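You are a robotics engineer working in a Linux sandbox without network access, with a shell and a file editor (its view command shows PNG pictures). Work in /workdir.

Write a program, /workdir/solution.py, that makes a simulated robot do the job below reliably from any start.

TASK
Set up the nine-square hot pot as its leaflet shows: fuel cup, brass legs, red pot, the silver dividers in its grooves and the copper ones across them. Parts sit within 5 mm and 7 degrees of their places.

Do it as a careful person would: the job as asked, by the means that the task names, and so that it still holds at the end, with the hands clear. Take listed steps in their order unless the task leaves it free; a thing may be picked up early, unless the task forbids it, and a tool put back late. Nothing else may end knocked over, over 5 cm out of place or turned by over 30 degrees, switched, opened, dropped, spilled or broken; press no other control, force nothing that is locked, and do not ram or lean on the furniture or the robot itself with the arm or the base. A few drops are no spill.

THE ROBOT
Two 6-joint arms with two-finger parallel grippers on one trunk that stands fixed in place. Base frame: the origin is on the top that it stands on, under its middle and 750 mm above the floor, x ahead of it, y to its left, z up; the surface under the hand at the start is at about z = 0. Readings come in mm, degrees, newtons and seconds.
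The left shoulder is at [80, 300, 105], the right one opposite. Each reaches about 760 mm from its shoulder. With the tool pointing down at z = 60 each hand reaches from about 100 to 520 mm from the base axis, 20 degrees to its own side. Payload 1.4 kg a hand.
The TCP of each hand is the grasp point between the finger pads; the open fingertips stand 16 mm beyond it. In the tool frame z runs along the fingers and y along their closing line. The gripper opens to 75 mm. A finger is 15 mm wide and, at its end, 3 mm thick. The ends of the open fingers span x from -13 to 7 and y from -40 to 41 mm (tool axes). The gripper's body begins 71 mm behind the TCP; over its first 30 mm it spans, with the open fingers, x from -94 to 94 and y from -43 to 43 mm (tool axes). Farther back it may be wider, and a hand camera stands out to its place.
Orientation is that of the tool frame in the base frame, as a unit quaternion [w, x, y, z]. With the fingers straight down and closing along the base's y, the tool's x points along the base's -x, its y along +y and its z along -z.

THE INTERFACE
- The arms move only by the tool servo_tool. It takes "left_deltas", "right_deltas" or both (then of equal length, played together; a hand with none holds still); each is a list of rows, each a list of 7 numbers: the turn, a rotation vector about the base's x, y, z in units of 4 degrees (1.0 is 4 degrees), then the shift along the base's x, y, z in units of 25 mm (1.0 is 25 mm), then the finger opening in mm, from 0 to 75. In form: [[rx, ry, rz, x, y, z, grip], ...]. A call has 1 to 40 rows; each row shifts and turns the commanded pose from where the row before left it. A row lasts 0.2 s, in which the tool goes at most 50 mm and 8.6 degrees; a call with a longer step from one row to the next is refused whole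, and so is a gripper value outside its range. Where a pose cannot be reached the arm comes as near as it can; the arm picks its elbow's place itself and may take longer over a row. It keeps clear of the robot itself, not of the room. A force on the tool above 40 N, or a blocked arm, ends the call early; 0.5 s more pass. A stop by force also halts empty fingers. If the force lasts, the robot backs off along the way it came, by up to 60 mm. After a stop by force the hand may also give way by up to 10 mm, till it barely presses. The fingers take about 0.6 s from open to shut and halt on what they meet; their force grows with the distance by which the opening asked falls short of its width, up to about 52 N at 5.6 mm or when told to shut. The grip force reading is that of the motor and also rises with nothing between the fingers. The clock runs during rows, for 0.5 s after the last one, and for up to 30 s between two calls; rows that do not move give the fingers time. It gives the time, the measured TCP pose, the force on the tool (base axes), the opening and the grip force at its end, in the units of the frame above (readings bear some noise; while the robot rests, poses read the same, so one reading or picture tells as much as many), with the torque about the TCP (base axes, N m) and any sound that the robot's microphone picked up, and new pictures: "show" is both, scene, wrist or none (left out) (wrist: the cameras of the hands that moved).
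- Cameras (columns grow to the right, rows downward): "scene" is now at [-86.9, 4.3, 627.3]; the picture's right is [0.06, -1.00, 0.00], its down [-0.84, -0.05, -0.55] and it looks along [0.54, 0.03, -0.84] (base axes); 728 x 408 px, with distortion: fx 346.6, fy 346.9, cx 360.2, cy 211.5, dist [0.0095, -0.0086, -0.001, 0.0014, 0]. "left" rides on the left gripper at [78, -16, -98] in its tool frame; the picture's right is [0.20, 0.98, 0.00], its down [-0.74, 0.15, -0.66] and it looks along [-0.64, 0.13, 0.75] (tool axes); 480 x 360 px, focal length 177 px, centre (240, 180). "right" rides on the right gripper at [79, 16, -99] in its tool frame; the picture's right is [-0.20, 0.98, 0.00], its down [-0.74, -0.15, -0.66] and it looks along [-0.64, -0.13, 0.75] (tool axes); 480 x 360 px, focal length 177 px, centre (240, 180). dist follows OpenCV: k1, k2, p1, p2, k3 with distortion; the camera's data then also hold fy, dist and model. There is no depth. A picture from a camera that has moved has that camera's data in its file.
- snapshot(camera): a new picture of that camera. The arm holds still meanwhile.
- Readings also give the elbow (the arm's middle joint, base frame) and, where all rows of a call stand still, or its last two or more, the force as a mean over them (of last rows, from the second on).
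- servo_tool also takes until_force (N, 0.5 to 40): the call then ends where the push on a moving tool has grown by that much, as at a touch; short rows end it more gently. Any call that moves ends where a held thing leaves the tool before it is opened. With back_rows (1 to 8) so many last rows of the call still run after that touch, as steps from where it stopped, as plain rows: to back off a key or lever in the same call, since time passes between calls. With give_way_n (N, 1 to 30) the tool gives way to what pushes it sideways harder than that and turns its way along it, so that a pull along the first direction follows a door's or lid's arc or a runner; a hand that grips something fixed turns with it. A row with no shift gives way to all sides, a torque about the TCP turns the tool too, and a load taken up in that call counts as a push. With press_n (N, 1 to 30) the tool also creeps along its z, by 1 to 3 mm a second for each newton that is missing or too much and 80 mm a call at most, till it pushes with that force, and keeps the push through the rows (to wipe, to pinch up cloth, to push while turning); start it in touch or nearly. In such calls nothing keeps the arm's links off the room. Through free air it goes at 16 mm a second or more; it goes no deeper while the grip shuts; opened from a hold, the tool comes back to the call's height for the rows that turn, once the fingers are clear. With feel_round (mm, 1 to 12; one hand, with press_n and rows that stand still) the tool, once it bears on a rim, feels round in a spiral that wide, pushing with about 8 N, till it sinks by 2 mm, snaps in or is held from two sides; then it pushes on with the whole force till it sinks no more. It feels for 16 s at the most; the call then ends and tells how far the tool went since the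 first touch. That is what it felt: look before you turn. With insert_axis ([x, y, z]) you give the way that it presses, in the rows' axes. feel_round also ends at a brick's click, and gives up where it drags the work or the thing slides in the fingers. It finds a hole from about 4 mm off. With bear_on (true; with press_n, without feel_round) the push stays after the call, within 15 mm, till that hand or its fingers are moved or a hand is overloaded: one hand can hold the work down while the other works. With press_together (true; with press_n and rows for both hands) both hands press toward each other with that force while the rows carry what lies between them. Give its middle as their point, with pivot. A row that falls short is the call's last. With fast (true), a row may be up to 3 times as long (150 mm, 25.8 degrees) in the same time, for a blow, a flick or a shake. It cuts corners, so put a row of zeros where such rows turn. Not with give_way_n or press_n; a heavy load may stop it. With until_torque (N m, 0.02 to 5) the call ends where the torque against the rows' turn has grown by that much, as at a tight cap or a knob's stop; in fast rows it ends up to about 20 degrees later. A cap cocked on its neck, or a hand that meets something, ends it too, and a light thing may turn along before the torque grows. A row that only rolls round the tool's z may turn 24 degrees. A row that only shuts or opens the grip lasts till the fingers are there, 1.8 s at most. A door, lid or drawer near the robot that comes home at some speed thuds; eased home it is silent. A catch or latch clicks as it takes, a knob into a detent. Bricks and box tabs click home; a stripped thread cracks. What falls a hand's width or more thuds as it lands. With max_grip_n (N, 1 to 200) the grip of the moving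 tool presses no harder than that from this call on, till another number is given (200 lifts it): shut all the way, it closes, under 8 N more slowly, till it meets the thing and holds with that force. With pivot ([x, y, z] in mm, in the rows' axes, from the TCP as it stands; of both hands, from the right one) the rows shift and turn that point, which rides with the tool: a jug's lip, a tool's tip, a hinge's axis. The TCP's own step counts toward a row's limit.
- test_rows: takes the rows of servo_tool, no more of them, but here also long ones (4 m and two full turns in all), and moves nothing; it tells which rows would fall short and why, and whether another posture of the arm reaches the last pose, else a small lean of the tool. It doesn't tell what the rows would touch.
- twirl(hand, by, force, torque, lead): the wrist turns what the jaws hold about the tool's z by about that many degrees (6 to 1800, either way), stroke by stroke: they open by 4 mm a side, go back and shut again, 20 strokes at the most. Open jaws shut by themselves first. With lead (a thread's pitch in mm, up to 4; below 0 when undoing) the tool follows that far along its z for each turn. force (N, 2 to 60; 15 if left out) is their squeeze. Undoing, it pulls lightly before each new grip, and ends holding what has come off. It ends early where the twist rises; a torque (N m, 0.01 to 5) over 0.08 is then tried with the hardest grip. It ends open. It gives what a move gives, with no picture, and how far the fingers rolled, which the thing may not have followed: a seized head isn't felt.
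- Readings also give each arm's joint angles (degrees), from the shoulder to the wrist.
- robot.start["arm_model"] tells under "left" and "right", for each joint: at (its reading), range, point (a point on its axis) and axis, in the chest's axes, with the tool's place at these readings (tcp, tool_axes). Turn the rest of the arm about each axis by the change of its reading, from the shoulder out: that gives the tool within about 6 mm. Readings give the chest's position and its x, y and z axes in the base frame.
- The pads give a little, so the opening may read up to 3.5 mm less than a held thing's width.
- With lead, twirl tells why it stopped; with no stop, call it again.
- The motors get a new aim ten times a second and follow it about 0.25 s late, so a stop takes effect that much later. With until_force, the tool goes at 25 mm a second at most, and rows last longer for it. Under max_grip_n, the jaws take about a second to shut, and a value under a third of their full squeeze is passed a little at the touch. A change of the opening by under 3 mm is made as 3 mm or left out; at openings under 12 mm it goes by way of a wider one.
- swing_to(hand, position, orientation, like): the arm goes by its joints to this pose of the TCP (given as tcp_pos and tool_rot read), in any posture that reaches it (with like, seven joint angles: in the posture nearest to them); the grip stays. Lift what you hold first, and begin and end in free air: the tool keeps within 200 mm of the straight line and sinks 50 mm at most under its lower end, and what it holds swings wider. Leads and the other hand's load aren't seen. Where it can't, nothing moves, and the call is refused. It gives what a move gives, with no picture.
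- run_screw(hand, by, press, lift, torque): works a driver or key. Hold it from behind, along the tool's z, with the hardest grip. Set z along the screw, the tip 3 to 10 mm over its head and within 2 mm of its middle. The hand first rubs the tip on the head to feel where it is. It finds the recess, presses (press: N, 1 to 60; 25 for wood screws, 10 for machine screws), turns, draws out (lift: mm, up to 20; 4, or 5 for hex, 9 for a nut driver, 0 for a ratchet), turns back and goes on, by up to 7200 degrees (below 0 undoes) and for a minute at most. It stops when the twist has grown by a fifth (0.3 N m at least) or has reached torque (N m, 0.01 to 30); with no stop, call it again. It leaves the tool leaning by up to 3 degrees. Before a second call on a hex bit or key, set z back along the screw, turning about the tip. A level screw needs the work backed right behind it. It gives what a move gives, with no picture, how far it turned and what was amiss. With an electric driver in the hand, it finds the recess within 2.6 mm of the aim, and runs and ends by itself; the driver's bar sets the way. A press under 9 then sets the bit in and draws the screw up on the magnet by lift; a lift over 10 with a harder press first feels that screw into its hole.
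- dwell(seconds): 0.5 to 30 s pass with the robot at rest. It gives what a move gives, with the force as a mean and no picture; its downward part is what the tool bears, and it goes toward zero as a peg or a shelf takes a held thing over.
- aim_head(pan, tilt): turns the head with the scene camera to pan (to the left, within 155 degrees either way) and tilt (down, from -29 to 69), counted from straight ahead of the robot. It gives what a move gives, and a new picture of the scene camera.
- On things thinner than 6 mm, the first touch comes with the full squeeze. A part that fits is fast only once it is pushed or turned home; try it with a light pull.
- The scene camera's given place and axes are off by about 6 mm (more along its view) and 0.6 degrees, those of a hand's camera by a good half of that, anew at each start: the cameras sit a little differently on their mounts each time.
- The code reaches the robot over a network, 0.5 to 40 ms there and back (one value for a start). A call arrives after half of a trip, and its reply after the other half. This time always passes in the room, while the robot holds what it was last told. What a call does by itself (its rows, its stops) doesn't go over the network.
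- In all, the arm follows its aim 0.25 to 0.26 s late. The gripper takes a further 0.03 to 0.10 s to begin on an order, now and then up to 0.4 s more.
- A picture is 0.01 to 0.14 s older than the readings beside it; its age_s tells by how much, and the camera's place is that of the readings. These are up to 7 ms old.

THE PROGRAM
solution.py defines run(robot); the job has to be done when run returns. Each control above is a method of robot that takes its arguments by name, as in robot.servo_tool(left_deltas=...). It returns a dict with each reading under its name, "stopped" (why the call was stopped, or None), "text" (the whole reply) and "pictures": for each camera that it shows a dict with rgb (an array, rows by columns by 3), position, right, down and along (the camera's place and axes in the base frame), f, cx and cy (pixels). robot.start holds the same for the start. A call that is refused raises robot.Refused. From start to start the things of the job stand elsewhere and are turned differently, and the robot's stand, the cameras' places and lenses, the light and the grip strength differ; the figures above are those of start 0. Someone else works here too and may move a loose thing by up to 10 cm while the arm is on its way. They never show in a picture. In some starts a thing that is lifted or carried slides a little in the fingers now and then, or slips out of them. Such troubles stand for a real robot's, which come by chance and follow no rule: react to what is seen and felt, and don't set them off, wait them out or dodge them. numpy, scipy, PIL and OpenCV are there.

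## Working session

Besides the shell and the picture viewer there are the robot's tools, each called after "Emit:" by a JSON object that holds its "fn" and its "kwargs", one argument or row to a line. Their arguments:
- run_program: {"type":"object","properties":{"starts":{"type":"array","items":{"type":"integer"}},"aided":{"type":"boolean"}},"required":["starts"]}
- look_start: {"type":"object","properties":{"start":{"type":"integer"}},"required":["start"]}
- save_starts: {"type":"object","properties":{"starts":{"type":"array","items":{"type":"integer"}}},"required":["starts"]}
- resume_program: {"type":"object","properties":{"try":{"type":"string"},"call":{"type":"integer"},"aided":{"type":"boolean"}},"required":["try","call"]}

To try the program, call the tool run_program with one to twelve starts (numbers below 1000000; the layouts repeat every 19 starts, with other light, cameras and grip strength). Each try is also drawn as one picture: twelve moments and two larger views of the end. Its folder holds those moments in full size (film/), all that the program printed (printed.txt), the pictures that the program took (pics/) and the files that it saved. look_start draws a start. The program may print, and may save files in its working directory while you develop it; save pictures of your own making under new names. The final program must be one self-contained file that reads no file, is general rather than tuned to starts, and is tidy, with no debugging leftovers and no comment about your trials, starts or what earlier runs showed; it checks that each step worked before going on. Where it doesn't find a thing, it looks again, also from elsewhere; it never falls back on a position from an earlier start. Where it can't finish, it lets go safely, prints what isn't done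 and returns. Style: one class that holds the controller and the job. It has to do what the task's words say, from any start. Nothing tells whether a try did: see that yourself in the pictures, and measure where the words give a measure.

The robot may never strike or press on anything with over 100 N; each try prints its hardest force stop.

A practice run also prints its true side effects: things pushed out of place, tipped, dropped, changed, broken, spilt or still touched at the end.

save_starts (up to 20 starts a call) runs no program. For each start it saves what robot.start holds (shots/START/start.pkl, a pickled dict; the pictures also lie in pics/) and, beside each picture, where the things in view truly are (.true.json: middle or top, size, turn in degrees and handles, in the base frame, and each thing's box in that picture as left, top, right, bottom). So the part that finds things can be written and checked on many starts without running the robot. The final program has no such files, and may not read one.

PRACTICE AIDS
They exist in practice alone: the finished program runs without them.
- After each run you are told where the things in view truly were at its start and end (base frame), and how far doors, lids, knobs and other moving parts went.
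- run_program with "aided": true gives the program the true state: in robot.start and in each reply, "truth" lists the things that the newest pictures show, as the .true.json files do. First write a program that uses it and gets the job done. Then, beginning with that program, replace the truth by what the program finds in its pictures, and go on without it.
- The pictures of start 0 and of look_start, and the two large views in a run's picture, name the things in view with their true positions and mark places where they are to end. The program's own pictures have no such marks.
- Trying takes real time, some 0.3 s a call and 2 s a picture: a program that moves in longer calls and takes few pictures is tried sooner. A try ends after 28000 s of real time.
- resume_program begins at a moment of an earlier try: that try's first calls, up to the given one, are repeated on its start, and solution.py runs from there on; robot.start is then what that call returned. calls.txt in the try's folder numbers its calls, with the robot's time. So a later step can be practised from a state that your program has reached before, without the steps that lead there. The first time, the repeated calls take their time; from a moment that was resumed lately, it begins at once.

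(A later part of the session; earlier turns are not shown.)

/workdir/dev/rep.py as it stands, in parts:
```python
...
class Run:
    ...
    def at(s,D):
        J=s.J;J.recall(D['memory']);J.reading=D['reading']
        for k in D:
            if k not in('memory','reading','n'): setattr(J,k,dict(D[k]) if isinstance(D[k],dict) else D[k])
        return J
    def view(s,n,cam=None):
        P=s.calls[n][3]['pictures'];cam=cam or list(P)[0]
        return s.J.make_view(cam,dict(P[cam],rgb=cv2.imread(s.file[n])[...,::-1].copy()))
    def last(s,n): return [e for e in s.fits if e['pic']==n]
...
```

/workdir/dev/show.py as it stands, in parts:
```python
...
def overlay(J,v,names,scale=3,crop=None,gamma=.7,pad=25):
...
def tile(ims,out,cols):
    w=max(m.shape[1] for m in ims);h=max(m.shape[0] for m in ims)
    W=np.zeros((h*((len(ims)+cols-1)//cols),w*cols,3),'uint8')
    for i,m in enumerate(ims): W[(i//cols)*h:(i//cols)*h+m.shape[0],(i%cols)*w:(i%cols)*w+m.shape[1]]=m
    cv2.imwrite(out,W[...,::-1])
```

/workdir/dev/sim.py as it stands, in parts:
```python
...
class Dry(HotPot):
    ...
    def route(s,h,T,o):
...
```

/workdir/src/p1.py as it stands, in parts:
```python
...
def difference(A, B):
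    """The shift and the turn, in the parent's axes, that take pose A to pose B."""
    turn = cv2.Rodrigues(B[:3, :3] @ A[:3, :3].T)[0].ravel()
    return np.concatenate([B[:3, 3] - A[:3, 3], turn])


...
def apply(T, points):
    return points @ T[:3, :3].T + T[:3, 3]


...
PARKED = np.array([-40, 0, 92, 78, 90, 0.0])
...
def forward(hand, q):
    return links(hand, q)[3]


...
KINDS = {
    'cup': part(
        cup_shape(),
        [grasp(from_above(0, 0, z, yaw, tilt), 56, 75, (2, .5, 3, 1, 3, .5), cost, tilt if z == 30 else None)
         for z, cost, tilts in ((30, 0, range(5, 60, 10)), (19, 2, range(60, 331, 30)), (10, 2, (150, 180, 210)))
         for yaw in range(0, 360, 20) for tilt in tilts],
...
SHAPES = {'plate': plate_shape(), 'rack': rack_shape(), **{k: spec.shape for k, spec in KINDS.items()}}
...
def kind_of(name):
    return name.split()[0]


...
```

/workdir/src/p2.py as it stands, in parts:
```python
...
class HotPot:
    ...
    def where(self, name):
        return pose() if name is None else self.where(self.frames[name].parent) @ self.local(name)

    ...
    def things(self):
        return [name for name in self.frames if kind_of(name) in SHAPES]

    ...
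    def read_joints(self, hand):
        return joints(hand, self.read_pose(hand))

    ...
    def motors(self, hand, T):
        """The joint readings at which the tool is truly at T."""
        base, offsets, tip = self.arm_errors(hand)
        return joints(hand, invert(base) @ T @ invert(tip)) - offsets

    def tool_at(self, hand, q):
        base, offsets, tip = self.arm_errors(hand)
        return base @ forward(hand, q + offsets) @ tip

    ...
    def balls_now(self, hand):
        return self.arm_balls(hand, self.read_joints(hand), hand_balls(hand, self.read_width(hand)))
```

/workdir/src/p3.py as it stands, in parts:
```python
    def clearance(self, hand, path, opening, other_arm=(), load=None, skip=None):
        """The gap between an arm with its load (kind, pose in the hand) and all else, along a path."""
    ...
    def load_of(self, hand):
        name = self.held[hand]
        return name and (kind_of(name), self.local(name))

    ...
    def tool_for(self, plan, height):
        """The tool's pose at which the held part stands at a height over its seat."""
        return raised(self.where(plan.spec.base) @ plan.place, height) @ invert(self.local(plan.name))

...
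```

```bash
cd /workdir; cat dev/rep.py; echo; grep -n "" runs/012_start21/trace.txt | sed -n '95,200p' | cut -c1-170
```

```text
# offline access to a run's log
import sys,pickle,os,json
os.environ['OMP_NUM_THREADS']='1';os.environ['OPENBLAS_NUM_THREADS']='1'
exec(compile(''.join(open(f'/workdir/src/p{i}.py').read() for i in (1,2,3)),'sol','exec'))
exec(open('/workdir/dev/show.py').read())
np.set_printoptions(precision=1,suppress=True,linewidth=170)
class Run:
    def __init__(s,d):
        s.d=d if '/' in d else '/workdir/runs/'+d;L=pickle.load(open(s.d+'/log.pkl','rb'));s.log,s.end=L['log'],L['end'];s.calls={c[0]:c for c in L['calls']}
        import glob;F=sorted(glob.glob(s.d+'/pics/*.png'),key=lambda f:int(f.split('/')[-1].split('_')[0]));N=[n for n,c in s.calls.items() if c[3]['pictures']];s.file=dict(zip(N[::-1],F[::-1]))
        s.J=HotPot(Record(start=s.log[0]['before']['reading'],Refused=KeyError));s.fits=[e for e in s.log if e['kind']=='fit']
    def at(s,D):
        J=s.J;J.recall(D['memory']);J.reading=D['reading']
        for k in D:
            if k not in('memory','reading','n'): setattr(J,k,dict(D[k]) if isinstance(D[k],dict) else D[k])
        return J
    def view(s,n,cam=None):
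        P=s.calls[n][3]['pictures'];cam=cam or list(P)[0]
        return s.J.make_view(cam,dict(P[cam],rgb=cv2.imread(s.file[n])[...,::-1].copy()))
    def last(s,n): return [e for e in s.fits if e['pic']==n]
    def show(s,ns,out='/workdir/dev/a.png',scale=2,cols=2,crop=None,names=None):
        ims=[]
        for n in ns:
            E=s.last(n);J=s.at(E[-1]['after']);v=s.view(n)
            ims.append(overlay(J,v,names or list({e['name'] for e in E}),scale,crop))
        tile(ims,out,cols)
if __name__=='__main__':
    Run(sys.argv[1]).show([int(a) for a in sys.argv[2:]])

95:     #104 r rack      share 0.64 amount 456.36 surprise 0.87 moved [0.  0.2 0. ] [0.  0.  0.1]
96:     #104 r leg 1     share 0.49 amount 37.20 surprise 0.73 moved [-0.1 -0.1  0. ] [-0.   0.3 -0. ]
97:     #104 r leg 1     share 0.62 amount 36.47 surprise 0.64 moved [-0.7 -1.   0. ] [ 0.  -0.4  1.3]
98:     #109 r rack      share 0.68 amount 440.68 surprise 0.71 moved [ 0. -0.  0.] [-0. -0. -0.]
99:     #109 r leg 1     share 0.77 amount 40.78 surprise 1.01 moved [0.1 0.1 0. ] [-0.  -0.1 -0.3]
100:     #116 r leg 1     share 0.71 amount 21.20 surprise 0.59 moved [-0.2  0.9  1.6] [0.  0.  0.1]
101:     #116 r leg 1     share 0.75 amount 21.20 surprise 0.38 moved [-0.2  1.   1.8] [-0.1  0.   0.1]
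102:     #116 r leg 1     share 0.71 amount 21.20 surprise 0.45 moved [-0.2  1.   1.8] [-0.   0.   0.1]
103:     #116 r leg 1     share 0.71 amount 21.21 surprise 0.60 moved [-0.2  0.9  1.6] [-0.   0.   0.1]
104:#116 t=202 place <leg 1 right>
105:#118 t=216 line_up <leg 1 right>
106:     #119 r leg 1     share 0.81 amount 21.39 surprise 0.63 moved [ 0.2 -0.2  0.6] [-0.1 -0.1  0.1]
107:     #119 r plate     share 0.80 amount 123.63 surprise 1.09 moved [0.1 0.  0. ] [ 0. -0.  0.]
108:     #122 r leg 1     share 0.94 amount 22.20 surprise 0.60 moved [ 0.3 -0.4  0.1] [-0.2 -0.1  0.1]
109:     #122 r plate     share 0.81 amount 118.50 surprise 0.53 moved [-0. -0. -0.] [0. 0. 0.]
110:#122 t=218 lower <leg 1 right>
111:#127 t=227 release right
112:     #130 r plate     share 0.85 amount 125.59 surprise 1.29 moved [ 0. -0. -0.] [ 0. -0.  0.]
113:     #130 r leg 1     share 0.79 amount 35.10 surprise 0.92 moved [ 1.6 -1.2  1.6] [-0.1 -0.8 -0.8]
114:     #130 r leg 1     share 0.67 amount 33.21 surprise 0.80 moved [0.1 0.  0. ] [ 0.1 -0.1 -0.3]
115:#130 t=231 review
116:     #132 s plate     share 0.92 amount 154.27 surprise 0.21 moved [ 0.  0. -0.] [0. 0. 0.]
117:     #132 s pot       share 0.93 amount 142.86 surprise 0.45 moved [-0. -0.  0.] [-0. -0.  0.]
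118:     #132 s rack      share 0.94 amount 340.55 surprise 0.21 moved [-0.1  0.   0. ] [ 0. -0. -0.]
119:#132 t=239 take <leg 3 right>
120:     #134 r rack      share 0.78 amount 340.52 surprise 0.48 moved [ 0.  -0.1 -0. ] [-0. -0.  0.]
121:     #134 r leg 3     share 0.87 amount 33.56 surprise 0.86 moved [ 0.2 -0.3  0. ] [ 0.  -0.3 -0. ]
122:     #139 r rack      share 0.71 amount 313.52 surprise 0.68 moved [-0. -0.  0.] [-0.  0. -0.]
123:     #139 r leg 3     share 0.77 amount 40.24 surprise 0.65 moved [ 0.1 -0.1 -0. ] [ 0.  0. -0.]
124:     #146 r leg 3     share 0.77 amount 31.32 surprise 1.71 moved [-0.6  1.1  2.3] [0.5 0.5 0. ]
125:     #146 r leg 3     share 0.77 amount 31.32 surprise 1.63 moved [-0.6  1.   2.4] [0.5 0.5 0. ]
126:     #146 r leg 3     share 0.77 amount 31.33 surprise 1.68 moved [-0.6  1.   2.4] [0.5 0.5 0. ]
127:     #146 r leg 3     share 0.77 amount 31.32 surprise 1.71 moved [-0.6  1.1  2.3] [0.5 0.5 0. ]
128:#146 t=261 place <leg 3 right>
129:#147 t=268 line_up <leg 3 right>
130:     #148 r leg 3     share 0.78 amount 31.31 surprise 1.72 moved [-0.9 -1.   1.3] [ 0.4 -0.5 -0.3]
131:     #148 r leg 3     share 0.75 amount 31.31 surprise 1.70 moved [-0.9 -1.   1.4] [ 0.4 -0.6 -0.3]
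132:     #148 r leg 3     share 0.78 amount 31.31 surprise 1.70 moved [-0.9 -1.   1.3] [ 0.4 -0.6 -0.3]
133:     #148 r leg 3     share 0.78 amount 31.31 surprise 1.71 moved [-0.9 -0.9  1.3] [ 0.4 -0.6 -0.3]
134:     #148 r plate     share 0.69 amount 156.04 surprise 2.09 moved [ 0.1  0.1 -0. ] [-0.  0.  0.]
135:     #153 r leg 3     share 0.86 amount 31.24 surprise 1.37 moved [-0.2 -0.2  0.7] [ 0.3 -0.4 -0.1]
136:     #153 r plate     share 0.74 amount 160.27 surprise 1.01 moved [ 0.  0. -0.] [-0.  0.  0.]
137:     #156 r leg 3     share 0.78 amount 31.24 surprise 1.10 moved [-0.1 -0.1  0.3] [ 0.1 -0.1 -0.1]
138:     #156 r leg 3     share 0.78 amount 31.23 surprise 1.09 moved [-0.1 -0.1  0.3] [ 0.  -0.1 -0.1]
139:     #156 r leg 3     share 0.78 amount 31.24 surprise 1.09 moved [-0.1 -0.1  0.3] [ 0.  -0.1 -0.1]
140:     #156 r leg 3     share 0.78 amount 31.24 surprise 1.10 moved [-0.1 -0.1  0.3] [ 0.1 -0.1 -0.1]
141:     #156 r plate     share 0.73 amount 161.60 surprise 0.83 moved [-0.  0. -0.] [-0.  0. -0.]
142:#156 t=275 lower <leg 3 right>
143:#161 t=283 release right
144:     #164 r plate     share 0.71 amount 153.57 surprise 1.51 moved [-0.  0. -0.] [-0.  0. -0.]
145:     #164 r leg 3     share 0.66 amount 35.05 surprise 1.78 moved [-2.3 -3.1  3.7] [ 0.  -0.3  0.1]
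146:#164 t=288 lose leg 3
147:#164 ! place: the leg 3 is not seen in its seat
148:#164 t=288 recover
149:#165 t=291 review
150:     #167 s plate     share 0.87 amount 154.06 surprise 0.33 moved [ 0.  0. -0.] [ 0.  0. -0.]
151:     #167 s pot       share 0.94 amount 142.86 surprise 0.39 moved [-0. -0.  0.] [-0. -0.  0.]
152:     #167 s rack      share 0.92 amount 327.81 surprise 0.25 moved [0.  0.1 0. ] [-0. -0. -0.]
153:#167 t=296 hunt leg 3
154:     guess [180. -54.  58.] [-0.0, -0.0, 1.0]
155:     #170 r plate     share 0.61 amount 189.04 surprise 1.17 moved [-0. -0. -0.] [-0. -0. -0.]
156:     #170 r pot       share 0.70 amount 65.90 surprise 0.51 moved [ 0. -0.  0.] [-0. -0.  0.]
157:     #170 r cup       share 0.55 amount 30.96 surprise 0.56 moved [ 0.1 -0.1 -0. ] [-0. -0. -0.]
158:     #170 r rack      share 0.56 amount 273.44 surprise 2.05 moved [0.3 0.3 0. ] [ 0. -0. -0.]
159:     #170 r silver 1  share 0.31 amount 31.94 surprise 1.49 moved [0.1 0.1 0. ] [-0.3  3.8 -0.1]
160:     #170 r silver 2  share 0.45 amount 29.31 surprise 1.92 moved [ 0.2 -0.4  0. ] [-0.4  5.  -0. ]
161:     #170 r copper 1  share 0.77 amount 25.85 surprise 2.20 moved [ 0.1 -0.4  0. ] [-0.4  5.8 -0.1]
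162:     #170 r copper 2  share 0.82 amount 22.48 surprise 0.71 moved [-0.2 -0.4 -0. ] [ 0.1 -0.9  0.1]
163:     #170 r leg 1     share 0.73 amount 26.66 surprise 1.45 moved [ 0.2 -0.1  0. ] [0.1 0.  0. ]
164:     #170 r leg 2     share 0.65 amount 9.07 surprise 0.79 moved [-0.  0.  0.] [-0.1 -0.1 -0.1]
165:     #170 r leg 3     share 0.00 amount 0.00 surprise 0.00 moved [0. 0. 0.] [0. 0. 0.]
166:     #170 r leg 4     share 0.00 amount 0.00 surprise 0.00 moved [0. 0. 0.] [0. 0. 0.]
167:     guess [181. -55.  58.] [-0.03, 0.04, 1.0]
168:     #170 r leg 3     share 0.83 amount 26.61 surprise 0.68 moved [-0.1 -0.7  0.2] [-0.7 -0.2  0.4]
169:     #172 r plate     share 0.68 amount 192.59 surprise 1.00 moved [ 0.  0. -0.] [-0.  0.  0.]
170:     #172 r pot       share 0.74 amount 101.07 surprise 0.82 moved [ 0. -0. -0.] [ 0. -0. -0.]
171:     #172 r cup       share 0.48 amount 32.09 surprise 1.27 moved [0.1 0.2 0.1] [ 0.  0. -0.]
172:     #172 r rack      share 0.00 amount 0.00 surprise 0.00 moved [0. 0. 0.] [0. 0. 0.]
173:     #172 r silver 1  share 0.00 amount 0.00 surprise 0.00 moved [0. 0. 0.] [0. 0. 0.]
174:     #172 r silver 2  share 0.00 amount 0.00 surprise 0.00 moved [0. 0. 0.] [0. 0. 0.]
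175:     #172 r copper 1  share 0.00 amount 0.00 surprise 0.00 moved [0. 0. 0.] [0. 0. 0.]
176:     #172 r copper 2  share 0.00 amount 0.00 surprise 0.00 moved [0. 0. 0.] [0. 0. 0.]
177:     #172 r leg 1     share 0.91 amount 18.41 surprise 0.91 moved [0. 0. 0.] [-0.1  0.  -0.1]
178:     #172 r leg 2     share 0.49 amount 30.10 surprise 1.35 moved [-0.  -0.  -0.1] [ 0.1  0.2 -0.2]
179:     #172 r leg 3     share 0.00 amount 0.00 surprise 0.00 moved [0. 0. 0.] [0. 0. 0.]
180:     #172 r leg 4     share 0.00 amount 0.00 surprise 0.00 moved [0. 0. 0.] [0. 0. 0.]
181:     guess [181. -54.  58.] [-0.03, 0.02, 1.0]
182:     #172 r leg 3     share 0.93 amount 27.30 surprise 1.55 moved [-0.6 -0.9  0.6] [-0.1  1.6 -0.8]
183:     #174 r plate     share 0.57 amount 150.99 surprise 1.68 moved [ 0.  0. -0.] [0. 0. 0.]
184:     #174 r pot       share 0.75 amount 103.52 surprise 1.85 moved [-0. -0.  0.] [-0. -0.  0.]
185:     #174 r cup       share 0.63 amount 25.04 surprise 1.17 moved [-0.1 -0.1 -0. ] [ 0. -0.  0.]
186:     #174 r rack      share 0.53 amount 291.71 surprise 0.98 moved [ 0.3  0.1 -0. ] [-0.  -0.  -0.1]
187:     #174 r silver 1  share 0.81 amount 48.46 surprise 3.28 moved [ 0.2 -1.1  0.1] [-0.5  6.4 -0.5]
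188:     #174 r silver 2  share 0.81 amount 37.34 surprise 1.49 moved [-0.4  1.5 -0. ] [ 0.2 -2.3  0.1]
189:     #174 r copper 1  share 0.98 amount 31.72 surprise 2.16 moved [-0.2  1.2  0. ] [-0.4  4.9 -0.1]
190:     #174 r copper 2  share 0.96 amount 28.77 surprise 1.19 moved [-0.1 -0.5 -0. ] [ 0.2 -2.3 -0. ]
191:     #174 r leg 1     share 0.61 amount 25.22 surprise 1.43 moved [ 0.1 -0.1  0.1] [-0.1 -0.1 -0. ]
192:     #174 r leg 2     share 0.88 amount 9.25 surprise 0.57 moved [ 0. -0.  0.] [ 0.   0.  -0.1]
193:     #174 r leg 3     share 0.00 amount 0.00 surprise 0.00 moved [0. 0. 0.] [0. 0. 0.]
194:     #174 r leg 4     share 0.74 amount 20.78 surprise 0.28 moved [0.1 0.2 0. ] [-0.   0.3  0. ]
195:     guess [181. -54.  57.] [-0.02, -0.02, 1.0]
196:     #174 r leg 3     share 0.71 amount 24.43 surprise 0.96 moved [-0.1 -0.2 -0.2] [-0.8 -0.1  1. ]
197:!! found leg 3 at [180. -54.  58.] tilt 0 true None tilt None seated cpu 53
198:#174 t=344 find []
199:#176 t=368 take <leg 4 right>
200:     #178 r rack      share 0.55 amount 448.77 surprise 1.83 moved [-0.1 -0.2  0. ] [0.  0.  0.1]
```

```bash
cd /workdir; tail -n 75 runs/012_start23/trace.txt | head -50 | cut -c1-170
```

```text
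     #163 r leg 1     share 0.88 amount 34.83 surprise 0.65 moved [-0.2 -0.2  1.7] [ 0.6 -0.8 -0.2]
     #163 r leg 1     share 0.86 amount 32.09 surprise 1.00 moved [0. 0. 0.] [ 0.4 -0.4 -0.2]
#163 t=290 review
     #165 s plate     share 0.90 amount 108.93 surprise 0.33 moved [ 0.  0. -0.] [-0.  0. -0.]
     #165 s pot       share 0.90 amount 120.08 surprise 0.34 moved [-0.1 -0.   0. ] [-0. -0. -0.]
     #165 s rack      share 0.90 amount 301.81 surprise 0.40 moved [ 0.1 -0.1  0. ] [ 0.  -0.  -0.1]
#165 t=295 take <leg 3 right>
     #167 r rack      share 0.85 amount 296.73 surprise 0.60 moved [0.  0.1 0. ] [ 0.  -0.   0.1]
     #167 r leg 3     share 0.86 amount 36.18 surprise 0.20 moved [-0.  -0.2 -0. ] [ 0. -0. -0.]
     #172 r rack      share 0.84 amount 285.17 surprise 1.35 moved [-0.1  0.   0. ] [0. 0. 0.]
     #172 r leg 3     share 0.85 amount 37.72 surprise 0.31 moved [-0.  0. -0.] [-0. -0.  0.]
     #179 r leg 3     share 0.92 amount 32.85 surprise 0.67 moved [-0.   1.1  2.6] [0.9 0.  0. ]
#179 t=316 place <leg 3 right>
#180 t=321 line_up <leg 3 right>
     #181 r leg 3     share 0.85 amount 32.61 surprise 0.69 moved [ 0.  0. -0.] [ 0.6  0.4 -0. ]
     #181 r plate     share 0.77 amount 149.73 surprise 1.66 moved [-0. -0. -0.] [-0. -0. -0.]
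     #186 r leg 3     share 0.88 amount 32.63 surprise 0.49 moved [ 0.2 -0.2  0. ] [-0.  -0.1 -0. ]
     #186 r plate     share 0.73 amount 148.76 surprise 2.72 moved [-0. -0.  0.] [-0. -0. -0.]
#186 t=326 lower <leg 3 right>
#194 t=337 release right
     #197 r plate     share 0.82 amount 145.21 surprise 1.06 moved [ 0. -0. -0.] [-0. -0. -0.]
     #197 r leg 3     share 0.92 amount 32.05 surprise 1.07 moved [ 1.  -2.1  2.2] [ 0.3  0.4 -0.2]
     #197 r leg 3     share 0.88 amount 33.17 surprise 0.89 moved [ 0.  -0.2  0. ] [ 0.3  0.3 -0. ]
#197 t=341 review
     #199 s plate     share 0.90 amount 100.96 surprise 0.36 moved [ 0.  0. -0.] [-0.  0. -0.]
     #199 s pot       share 0.91 amount 120.07 surprise 0.39 moved [-0. -0.  0.] [-0. -0. -0.]
     #199 s rack      share 0.89 amount 291.09 surprise 0.28 moved [-0.2  0.1  0. ] [ 0.  -0.  -0.1]
#199 t=349 take <pot left>
     #201 l pot       share 0.96 amount 156.13 surprise 2.45 moved [ 0.   0.6 -0. ] [ 0. -0. -0.]
     #205 l pot       share 0.96 amount 128.88 surprise 2.00 moved [ 0.   0.1 -0. ] [-0.  0.  0.]
     #214 l pot       share 0.95 amount 117.44 surprise 0.46 moved [ 1.3 -0.7 -0.7] [0.3 0.2 1. ]
#214 t=370 place <pot left>
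#214 ! place: the left arm has no clear way
#214 t=370 recover
#215 t=374 review
#215 ! review: the left arm has no clear way
#215 t=374 recover
#216 t=378 review
#216 ! review: the left arm has no clear way
#216 t=378 recover
#217 t=382 review
#217 ! review: the left arm has no clear way
#217 t=382 recover
#218 t=386 review
#218 ! review: the left arm has no clear way
#218 t=386 recover
#219 t=390 review
#219 ! review: the left arm has no clear way
#219 t=390 recover
#220 t=394 review
```

```bash
cd /workdir; sed -n '199,215p' runs/012_start21/trace.txt | cut -c1-170; cd dev; python rep.py 012_start21 109 178 164 130; cat show.py; cat > /tmp/t.py <<'EOF'
import sys; sys.path.insert(0,'/workdir/dev')
from rep import *
R=Run('012_start23')
for n in range(200,216):
    c=R.calls[n]; e=c[3]
    if 'left_tcp_pos' in e: 
        d=c[2].get('left_deltas'); print(n,c[1],np.array(e['left_tcp_pos']),np.array(e['left_ft_force']),e['left_gripper_width'],np.array(e['left_joint angles']), d and np.sum(d,0)[:6]*[4,4,4,25,25,25])
e=[e for e in R.log if e['kind']=='place'][-1]; J=R.at(e['before'])
print(J.where('pot')); print(J.clearance('left',[J.read_joints('left')],4,J.balls_now('right'),J.load_of('left')))
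print(J.where('left'), J.goal['left'], J.command['left'])
EOF
python /tmp/t.py
```

```text
#176 t=368 take <leg 4 right>
     #178 r rack      share 0.55 amount 448.77 surprise 1.83 moved [-0.1 -0.2  0. ] [0.  0.  0.1]
     #178 r rack      share 0.58 amount 446.17 surprise 0.95 moved [-0.7 -1.   0. ] [0.  0.  0.6]
#178 ! take: the rack is not where it was
#178 t=376 recover
#180 t=382 review
     #182 s plate     share 0.89 amount 140.58 surprise 0.31 moved [-0.  0. -0.] [0. 0. 0.]
     #182 s pot       share 0.92 amount 142.87 surprise 0.33 moved [-0. -0.  0.] [-0. -0. -0.]
     #182 s rack      share 0.85 amount 306.87 surprise 0.20 moved [-0.1  0.   0. ] [ 0. -0.  0.]
#182 t=388 take <leg 4 right>
     #184 r rack      share 0.60 amount 415.34 surprise 1.82 moved [-0.1  0.1  0. ] [-0.  0. -0.]
     #184 r rack      share 0.60 amount 416.44 surprise 1.39 moved [-0.4  1.5  0. ] [-0.   0.  -0.2]
#184 ! take: the rack is not where it was
#184 t=393 recover
#185 t=397 review
     #187 s plate     share 0.92 amount 140.58 surprise 0.28 moved [-0.  0. -0.] [0. 0. 0.]
     #187 s pot       share 0.94 amount 142.87 surprise 0.35 moved [-0. -0.  0.] [-0. -0. -0.]
# drawing helpers for the solution's views; exec after the solution
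def overlay(J,v,names,scale=3,crop=None,gamma=.7,pad=25):
    im=(255*(v.rgb/255.)**gamma).astype('uint8');im=cv2.resize(im,None,fx=scale,fy=scale,interpolation=cv2.INTER_CUBIC);ov=im.copy();allU=[]
    for name in names:
        E=J.visible(v,name,J.things())[0] if isinstance(name,str) else name[1]
        if not isinstance(name,str): name=name[0]
        if not len(E): continue
        T=invert(J.where(v.camera+' camera'))@J.where(name);U=project(v,apply(T,E));allU.append(U.reshape(-1,2))
        o,c,w,_=scan(v,T,E,4);m,t=nearest_edges(o,c,v.floor,.7);ok=(t>0)&(abs(m)<.8)
        for (a,b),k in zip(U,ok):
            a,b=a*.8+b*.2,a*.2+b*.8
            cv2.line(ov,tuple(int(x) for x in ((a+.5)*scale-.5)*8),tuple(int(x) for x in ((b+.5)*scale-.5)*8),(0,255,0) if k else (255,0,255),1,cv2.LINE_AA,3)
    im=cv2.addWeighted(im,.25,ov,.75,0)
    if crop=='auto':
        if not allU: return im
        U=np.concatenate(allU);crop=[*np.maximum(U.min(0)-pad,0).astype(int),*(U.max(0)+pad).astype(int)]
    if crop: im=im[crop[1]*scale:crop[3]*scale,crop[0]*scale:crop[2]*scale]
    return im
def tile(ims,out,cols):
    w=max(m.shape[1] for m in ims);h=max(m.shape[0] for m in ims)
    W=np.zeros((h*((len(ims)+cols-1)//cols),w*cols,3),'uint8')
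    for i,m in enumerate(ims): W[(i//cols)*h:(i//cols)*h+m.shape[0],(i%cols)*w:(i%cols)*w+m.shape[1]]=m
    cv2.imwrite(out,W[...,::-1])
200 servo_tool [299.7 360.8 101.9] [-0.2  1.2  0.6] 27.0 [-17.8 -11.7   0.  119.6  59.6  72.4 -56.8] [  -0.9  -13.6  -81.1   37.5 -110.6  -73.9]
202 servo_tool [307.4 355.1  82.9] [ 0.3 -0.1  1.2] 27.0 [-16.3 -10.2   0.  122.9  54.4  72.1 -56.1] [  0.1  -0.3  -0.1   7.7  -3.5 -18.8]
203 servo_tool [308.3 355.5  82.6] [-2.1 -0.8 -0.7] 27.0 [-16.3  -9.9   0.  122.7  54.4  72.1 -56.1] [ 0.1 -0.2  0.2  0.9  1.1  0.4]
204 servo_tool [308.4 356.7  83.4] [ 0.3  0.3 -1.1] 27.0 [-16.4 -10.2   0.  122.8  54.1  72.3 -55.8] [ 0.1 -0.2  0.1  0.1  0.8  0.6]
206 servo_tool [319.9 350.2  47.3] [-0.6  0.8  0.5] 27.0 [-14.2  -6.5   0.  128.2  44.2  72.8 -53.8] [ -0.1   0.1   0.   11.   -8.2 -37.7]
207 servo_tool [319.6 349.8  46.6] [1.3 0.5 0.8] 27.0 [-14.4  -6.4   0.  128.2  44.2  72.4 -53.9] [-0.2  0.2 -0.1 -0.3 -1.6 -1.3]
208 servo_tool [318.7 346.9  44.8] [ 0.5  0.8 -0.3] 27.0 [-13.9  -6.4   0.  128.7  43.8  72.5 -53.2] [ 0.1  0.1 -0.  -0.1 -1.3 -0.7]
209 servo_tool [320.8 348.3  45.8] [-2.1  0.9  0.3] 27.0 [-13.9  -6.2   0.  128.3  43.8  72.7 -53.2] [ 0.2 -0.  -0.1  0.7  1.   0.7]
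210 servo_tool [320.5 349.   45.7] [-2.3 -0.2 -0.5] 3.8 [-14.1  -6.2   0.  128.3  44.   72.6 -53.8] [0. 0. 0. 0. 0. 0.]
211 servo_tool [324.6 353.   62.1] [ 0.3 -0.5 -7.1] 3.8 [-13.8  -7.    0.  125.2  46.9  74.1 -53.9] [ 0.  -0.1 -0.1  1.   0.7 20. ]
212 servo_tool [321.2 352.4  66.7] [-1.9 -0.9 -7.3] 3.8 [-13.9  -7.3   0.  124.3  48.9  74.  -53.8] [-1.3  0.6  0.1 -3.3 -3.2  2.9]
213 servo_tool [321.  350.3  66.1] [ 1.4  0.8 -5.4] 3.8 [-14.1  -7.3   0.  124.5  48.9  73.  -54. ] [-1.1 -0.1 -0.  -0.5 -2.8 -0.8]
215 dwell [320.8 350.3  66. ] [ 1.5 -0.8 -5.9] 3.8 [-14.1  -7.3   0.  124.5  48.9  73.  -54. ] None
[[  1.   -0.    0.  257.3]
 [  0.    1.   -0.  272. ]
 [ -0.    0.    1.   19.2]
 [  0.    0.    0.    1. ]]
[8.8]
[[ -0.7   0.6   0.3 314.8]
 [  0.6   0.8  -0.2 351.5]
 [ -0.3   0.   -0.9  64.2]
 [  0.    0.    0.    1. ]] [[ -0.7   0.7   0.3 320.5]
 [  0.6   0.7  -0.2 348.9]
 [ -0.4   0.   -0.9  65.7]
 [  0.    0.    0.    1. ]] [[ -0.7   0.7   0.3 318. ]
 [  0.6   0.8  -0.3 343. ]
 [ -0.4  -0.   -0.9  67.7]
 [  0.    0.    0.    1. ]]
```

View /workdir/dev/a.png

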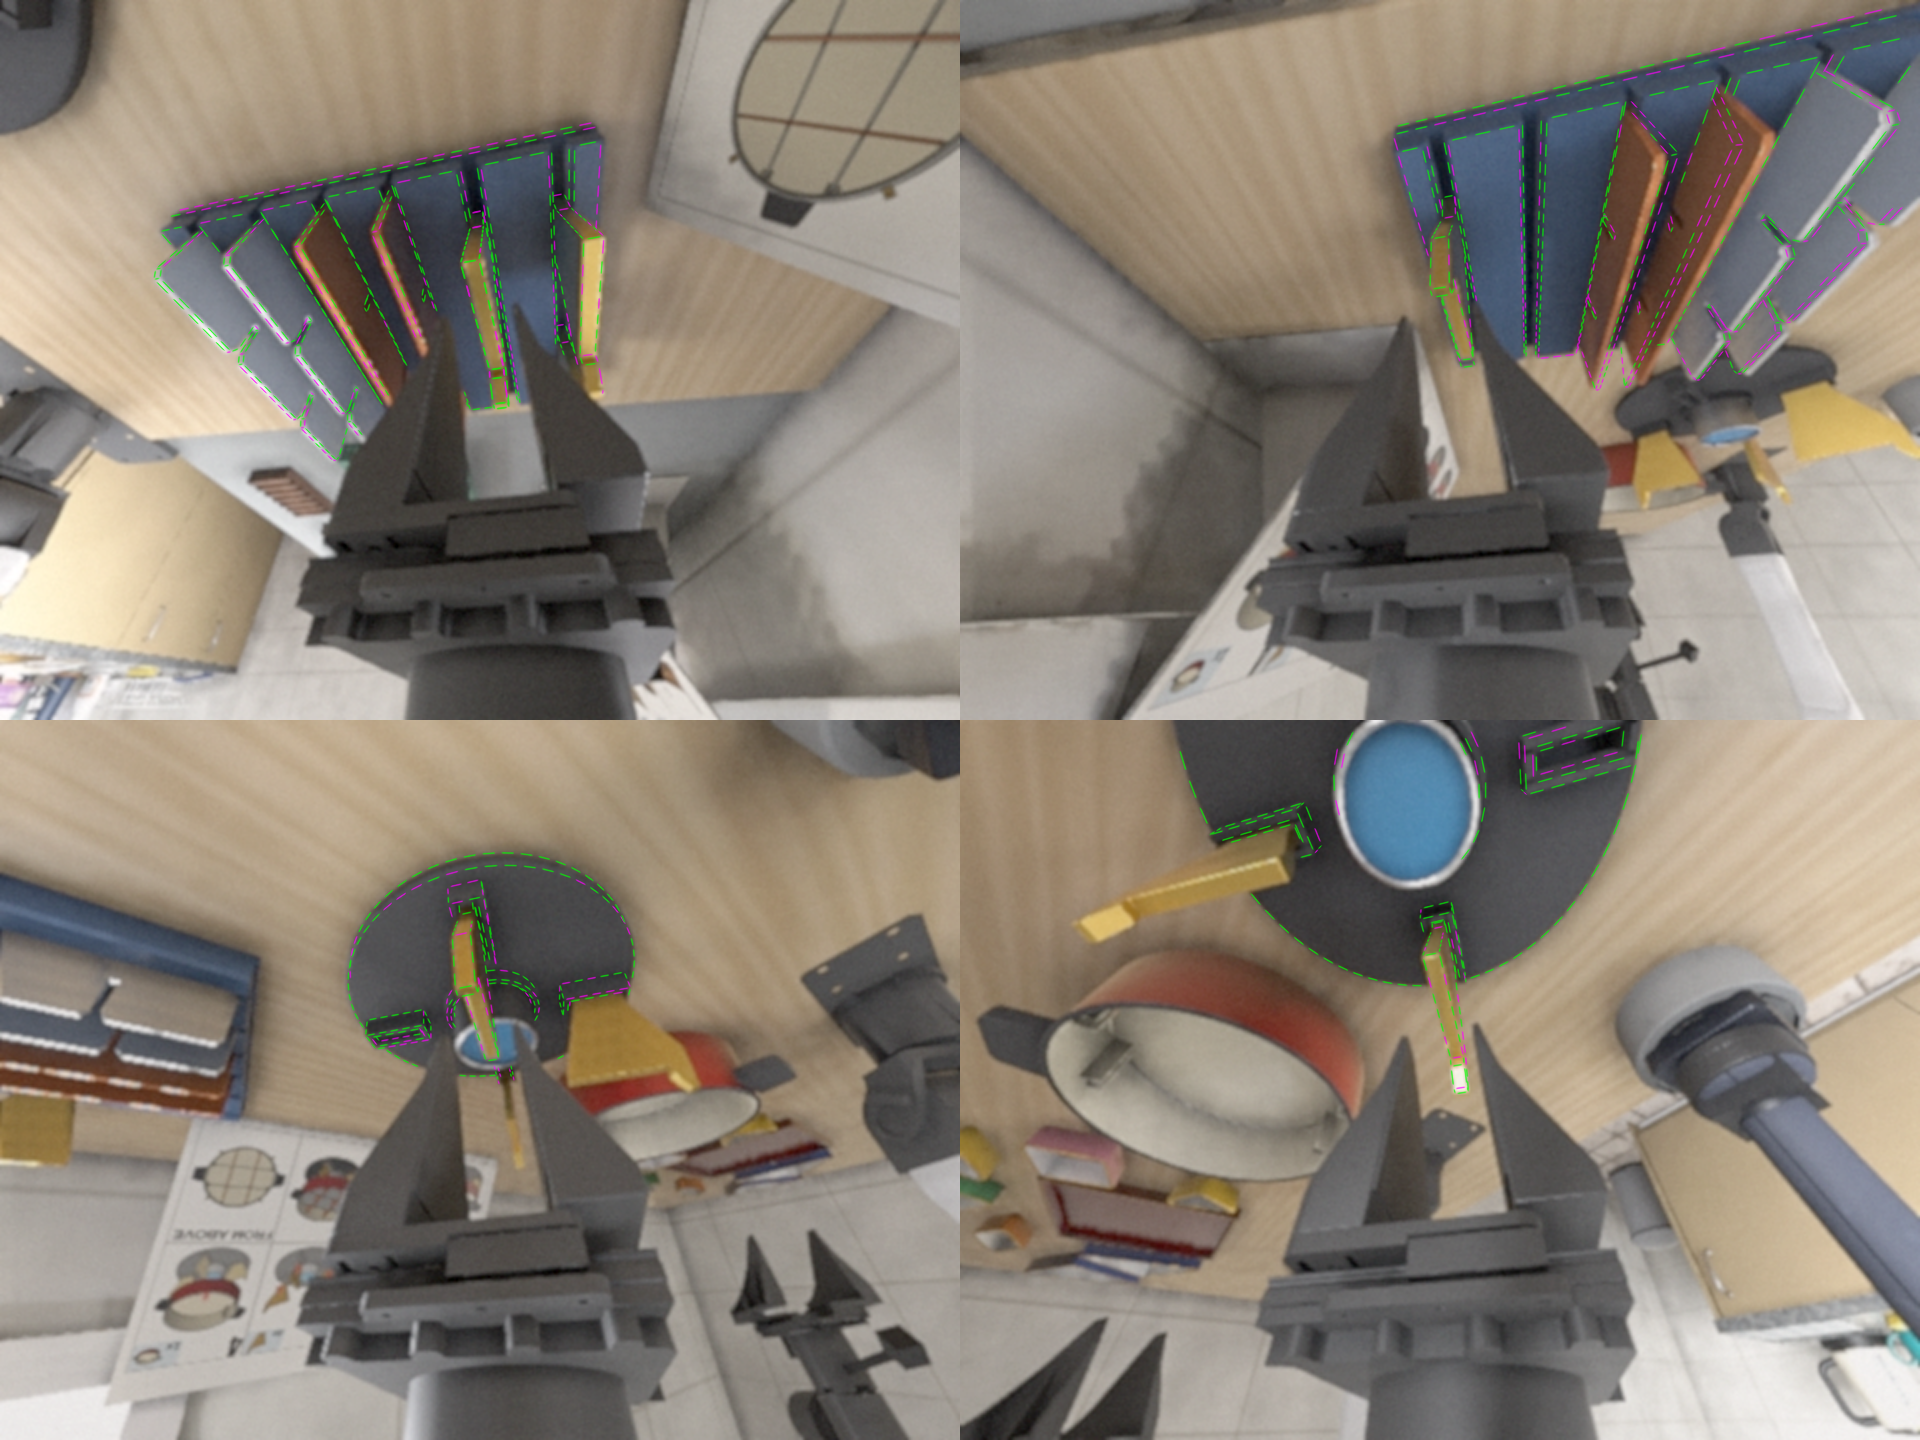

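```bash
cd /workdir/dev; cat > /tmp/t.py <<'EOF'
import sys; sys.path.insert(0,'/workdir/dev')
from rep import *
R=Run('012_start23')
e=[e for e in R.log if e['kind']=='place'][-1]; J=R.at(e['before'])
p=Record(**e['a'][0],spec=KINDS['pot'])
T=J.tool_for(p,p.spec.hover+12); print(T, J.motors('left',T), J.read_joints('left'),J.bounds)
orig=J.clearance
def cl(hand,path,*a,**k):
    g=orig(hand,path,*a,**k); i=g.argmin()
    why=[n for n in J.things() if orig(hand,path[i:i+1],*a,skip=n)[0]>g[i]+.01]
    print(len(g),i,g.min().round(1),g[0].round(1),g[-1].round(1),why,forward(hand,path[i])[:3,3],path[i]); return g
J.clearance=cl
try: J.route('left',T,4)
except RuntimeError as x: print(x)
print('park')
try: J.route('left',J.tool_at('left',PARKED),4)
except RuntimeError as x: print(x)
EOF
python /tmp/t.py
cat > vstat.py <<'EOF'
import sys,glob; sys.path.insert(0,'/workdir/dev')
from rep import *
for d in sorted(glob.glob('/workdir/runs/'+sys.argv[1])):
    R=Run(d)
    for i,e in enumerate(R.fits):
        if e['a']==(4,) and e['name'] in e['before']['seated']:
            J=R.at(e['before']);A=J.where(e['name']);c=SHAPES[kind_of(e['name'])].centre
            J=R.at(e['after']);B=J.where(e['name']);eye=J.where(e['camera']+' camera')[:3,3]
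            d3=apply(B,c)-apply(A,c);ray=apply(A,c)-eye;ray/=np.linalg.norm(ray);al=d3@ray;ac=np.linalg.norm(d3-al*ray)
            rot=np.degrees(difference(A,B)[3:]);o=np.linalg.norm(difference(A,B)[:3])
            if e['r']['share']<.66 or o>3.5 or abs(rot).max()>3.5:
              print(d[-7:],e['pic'],f"{e['name']:9s} share {e['r']['share']:.2f} n {e['r']['amount']:.0f} sur {e['r']['surprise']:.1f} origin {o:.1f} along {al:.1f} across {ac:.1f} rot {rot}")
EOF
python vstat.py '012*'
```

```text
[[ -0.6   0.7   0.2 330.4]
 [  0.7   0.7  -0.3 102.3]
 [ -0.3  -0.   -0.9 170.2]
 [  0.    0.    0.    1. ]] [ 35.7   4.6  89.   64.7  83.7 -13. ] [-14.1  -7.3 124.4  48.9  72.9 -54. ] (np.float64(491.5784736719794), np.float64(399.0744117441357), np.float64(-368.3306126293221))
25 13 -3.5 9.2 26.9 ['leg 4'] [357.5 219.2 124.4] [ 12.9  -1.6 106.3  56.3  77.8 -31.5]
37 9 -18.4 9.2 26.9 [] [251.7 336.2  66.2] [-15.4 -24.  136.3  54.2  72.3 -55.1]
26 12 -2.2 9.2 26.9 ['leg 2'] [352.8 253.5 125.7] [  6.4  -3.7 107.9  57.8  76.4 -36.8]
39 11 -27.4 9.2 26.9 [] [251.7 336.1  92.4] [-15.4 -24.6 130.7  60.4  72.3 -55.1]
29 15 0.7 9.2 26.9 ['leg 2'] [351.  253.6 143.1] [  6.4  -4.  104.2  61.8  76.4 -36.8]
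41 14 -25.9 9.2 26.9 [] [251.7 336.  122.4] [-15.4 -24.5 123.8  67.2  72.3 -55.1]
31 3 2.2 9.2 26.9 [] [320.5 348.9  94.5] [-14.1  -8.5 118.9  55.7  72.6 -53.7]
44 17 -27.1 9.2 26.9 [] [251.8 336.  152.4] [-15.4 -23.6 116.4  73.7  72.3 -55. ]
34 3 2.2 9.2 26.9 [] [320.5 348.9  94.8] [-14.1  -8.5 118.8  55.8  72.6 -53.7]
46 20 -16.0 9.2 26.9 [] [251.8 335.9 182.3] [-15.3 -22.  108.4  80.   72.3 -55. ]
40 3 2.2 9.2 26.9 [] [320.5 348.9  95. ] [-14.1  -8.5 118.8  55.8  72.6 -53.7]
52 23 -18.8 9.2 26.9 [] [252.  335.9 212.5] [-15.3 -20.6 100.5  85.5  72.4 -55. ]
46 3 2.2 9.2 26.9 [] [320.5 348.9  95.1] [-14.1  -8.5 118.8  55.9  72.6 -53.7]
58 26 -13.0 9.2 26.9 [] [251.8 335.7 243.7] [-15.3 -24.6  96.5  85.5  72.4 -54.9]
52 3 2.2 9.2 26.9 [] [320.5 348.9  95.2] [-14.1  -8.5 118.8  55.9  72.6 -53.7]
64 29 -3.8 9.2 26.9 [] [251.3 335.5 274.6] [-15.2 -27.3  92.   85.5  72.4 -54.9]
58 3 2.2 9.2 26.9 [] [320.5 348.9  95.3] [-14.1  -8.5 118.7  55.9  72.6 -53.7]
70 3 2.2 9.2 26.9 [] [320.5 348.9  95.3] [-14.1  -8.5 118.7  55.9  72.6 -53.7]
the left arm has no clear way
park
19 7 0.3 9.2 47.2 [] [307.9 398.7 105.2] [-24.8  -6.5 114.6  57.6  76.3 -35.4]
35 11 -21.9 9.2 47.2 [] [250.1 344.2  74.1] [-17.9 -23.9 134.4  55.8  72.8 -51.7]
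21 3 2.1 9.2 47.2 [] [320.5 348.9  91.9] [-14.1  -8.4 119.4  55.1  72.6 -53.7]
37 11 -27.4 9.2 47.2 [] [251.7 336.1  92.4] [-15.4 -24.6 130.7  60.4  72.3 -55.1]
24 3 2.2 9.2 47.2 [] [320.5 348.9  93.8] [-14.1  -8.5 119.   55.6  72.6 -53.7]
40 14 -25.9 9.2 47.2 [] [251.7 336.  122.4] [-15.4 -24.5 123.8  67.2  72.3 -55.1]
27 3 2.2 9.2 47.2 [] [320.5 348.9  94.5] [-14.1  -8.5 118.9  55.7  72.6 -53.7]
43 17 -27.1 9.2 47.2 [] [251.8 336.  152.4] [-15.4 -23.6 116.4  73.7  72.3 -55. ]
30 3 2.2 9.2 47.2 [] [320.5 348.9  94.8] [-14.1  -8.5 118.8  55.8  72.6 -53.7]
46 20 -16.0 9.2 47.2 [] [251.8 335.9 182.3] [-15.3 -22.  108.4  80.   72.3 -55. ]
36 3 2.2 9.2 47.2 [] [320.5 348.9  95. ] [-14.1  -8.5 118.8  55.8  72.6 -53.7]
52 23 -18.8 9.2 47.2 [] [252.  335.9 212.5] [-15.3 -20.6 100.5  85.5  72.4 -55. ]
42 3 2.2 9.2 47.2 [] [320.5 348.9  95.1] [-14.1  -8.5 118.8  55.9  72.6 -53.7]
58 26 -13.0 9.2 47.2 [] [251.8 335.7 243.7] [-15.3 -24.6  96.5  85.5  72.4 -54.9]
48 3 2.2 9.2 47.2 [] [320.5 348.9  95.2] [-14.1  -8.5 118.8  55.9  72.6 -53.7]
64 29 -3.8 9.2 47.2 [] [251.3 335.5 274.6] [-15.2 -27.3  92.   85.5  72.4 -54.9]
54 3 2.2 9.2 47.2 [] [320.5 348.9  95.3] [-14.1  -8.5 118.7  55.9  72.6 -53.7]
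70 3 2.2 9.2 47.2 [] [320.5 348.9  95.3] [-14.1  -8.5 118.7  55.9  72.6 -53.7]
the left arm has no clear way
start19 93 leg 2     share 0.97 n 34 sur 1.2 origin 3.6 along -3.3 across 0.4 rot [0.2 0.5 0.1]
start19 163 leg 1     share 0.88 n 31 sur 1.6 origin 2.5 along -1.0 across 0.6 rot [ 1.5 -3.9 -0.5]
start19 272 silver 2  share 1.00 n 16 sur 1.6 origin 3.7 along -2.8 across 4.1 rot [-1.7 -2.9 -0.2]
start20 192 leg 4     share 0.88 n 33 sur 1.4 origin 3.9 along -3.5 across 0.4 rot [ 0.6  1.  -0.4]
start20 295 silver 1  share 0.98 n 35 sur 3.3 origin 6.5 along 2.1 across 2.6 rot [ 7.7 -0.7  0. ]
start20 449 silver 2  share 0.93 n 33 sur 2.2 origin 4.1 along -0.1 across 1.8 rot [-5.1  1.2 -0.1]
start21 164 leg 3     share 0.66 n 35 sur 1.8 origin 5.3 along -5.4 across 0.9 rot [ 0.  -0.3  0.1]
start22 149 leg 1     share 0.90 n 32 sur 2.5 origin 6.4 along -2.1 across 2.9 rot [-3.8 -1.3  0. ]
start22 267 silver 2  share 0.86 n 17 sur 2.4 origin 4.4 along -2.3 across 5.9 rot [-3.6 -4.6 -0.6]
start24 245 pot       share 0.98 n 150 sur 1.3 origin 3.9 along -2.4 across 2.8 rot [ 0.3  0.  -0.4]
start25 161 leg 2     share 0.99 n 29 sur 1.8 origin 5.3 along -4.6 across 1.8 rot [-0.1  0.6 -0.5]
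start25 268 silver 2  share 0.97 n 33 sur 3.6 origin 7.7 along 2.0 across 4.0 rot [-7.8 -1.1 -0.1]
start26 244 silver 1  share 1.00 n 39 sur 3.1 origin 6.3 along 1.0 across 3.1 rot [-7.1  0.7  0.1]
start26 289 silver 2  share 0.97 n 37 sur 2.8 origin 5.9 along 1.0 across 3.0 rot [-6.1  0.5 -0.2]
start27 219 pot       share 0.98 n 159 sur 1.2 origin 3.6 along -2.9 across 1.8 rot [ 0.3  0.1 -0.9]
start27 248 silver 1  share 1.00 n 34 sur 2.8 origin 5.6 along 2.0 across 2.5 rot [ 6.3 -0.5  0.2]
start28 258 silver 2  share 1.00 n 46 sur 2.5 origin 5.1 along 0.3 across 2.4 rot [-5.7  1.7  0.1]
```

```bash
cd /workdir/dev; cat > /tmp/t.py <<'EOF'
import sys; sys.path.insert(0,'/workdir/dev')
from rep import *
ims=[]
for d,n in (('012_start20',295),('012_start25',268),('012_start22',149)):
    R=Run(d); e=[e for e in R.last(n) if e['a']==(4,)][0]; v=R.view(n)
    for k in('before','after'):
        J=R.at(e[k]); ims.append(overlay(J,v,[e['name']],4,(140,20,380,240)))
tile(ims[::2]+ims[1::2],'a.png',3)
EOF
python /tmp/t.py
```

```text
(no output)
```

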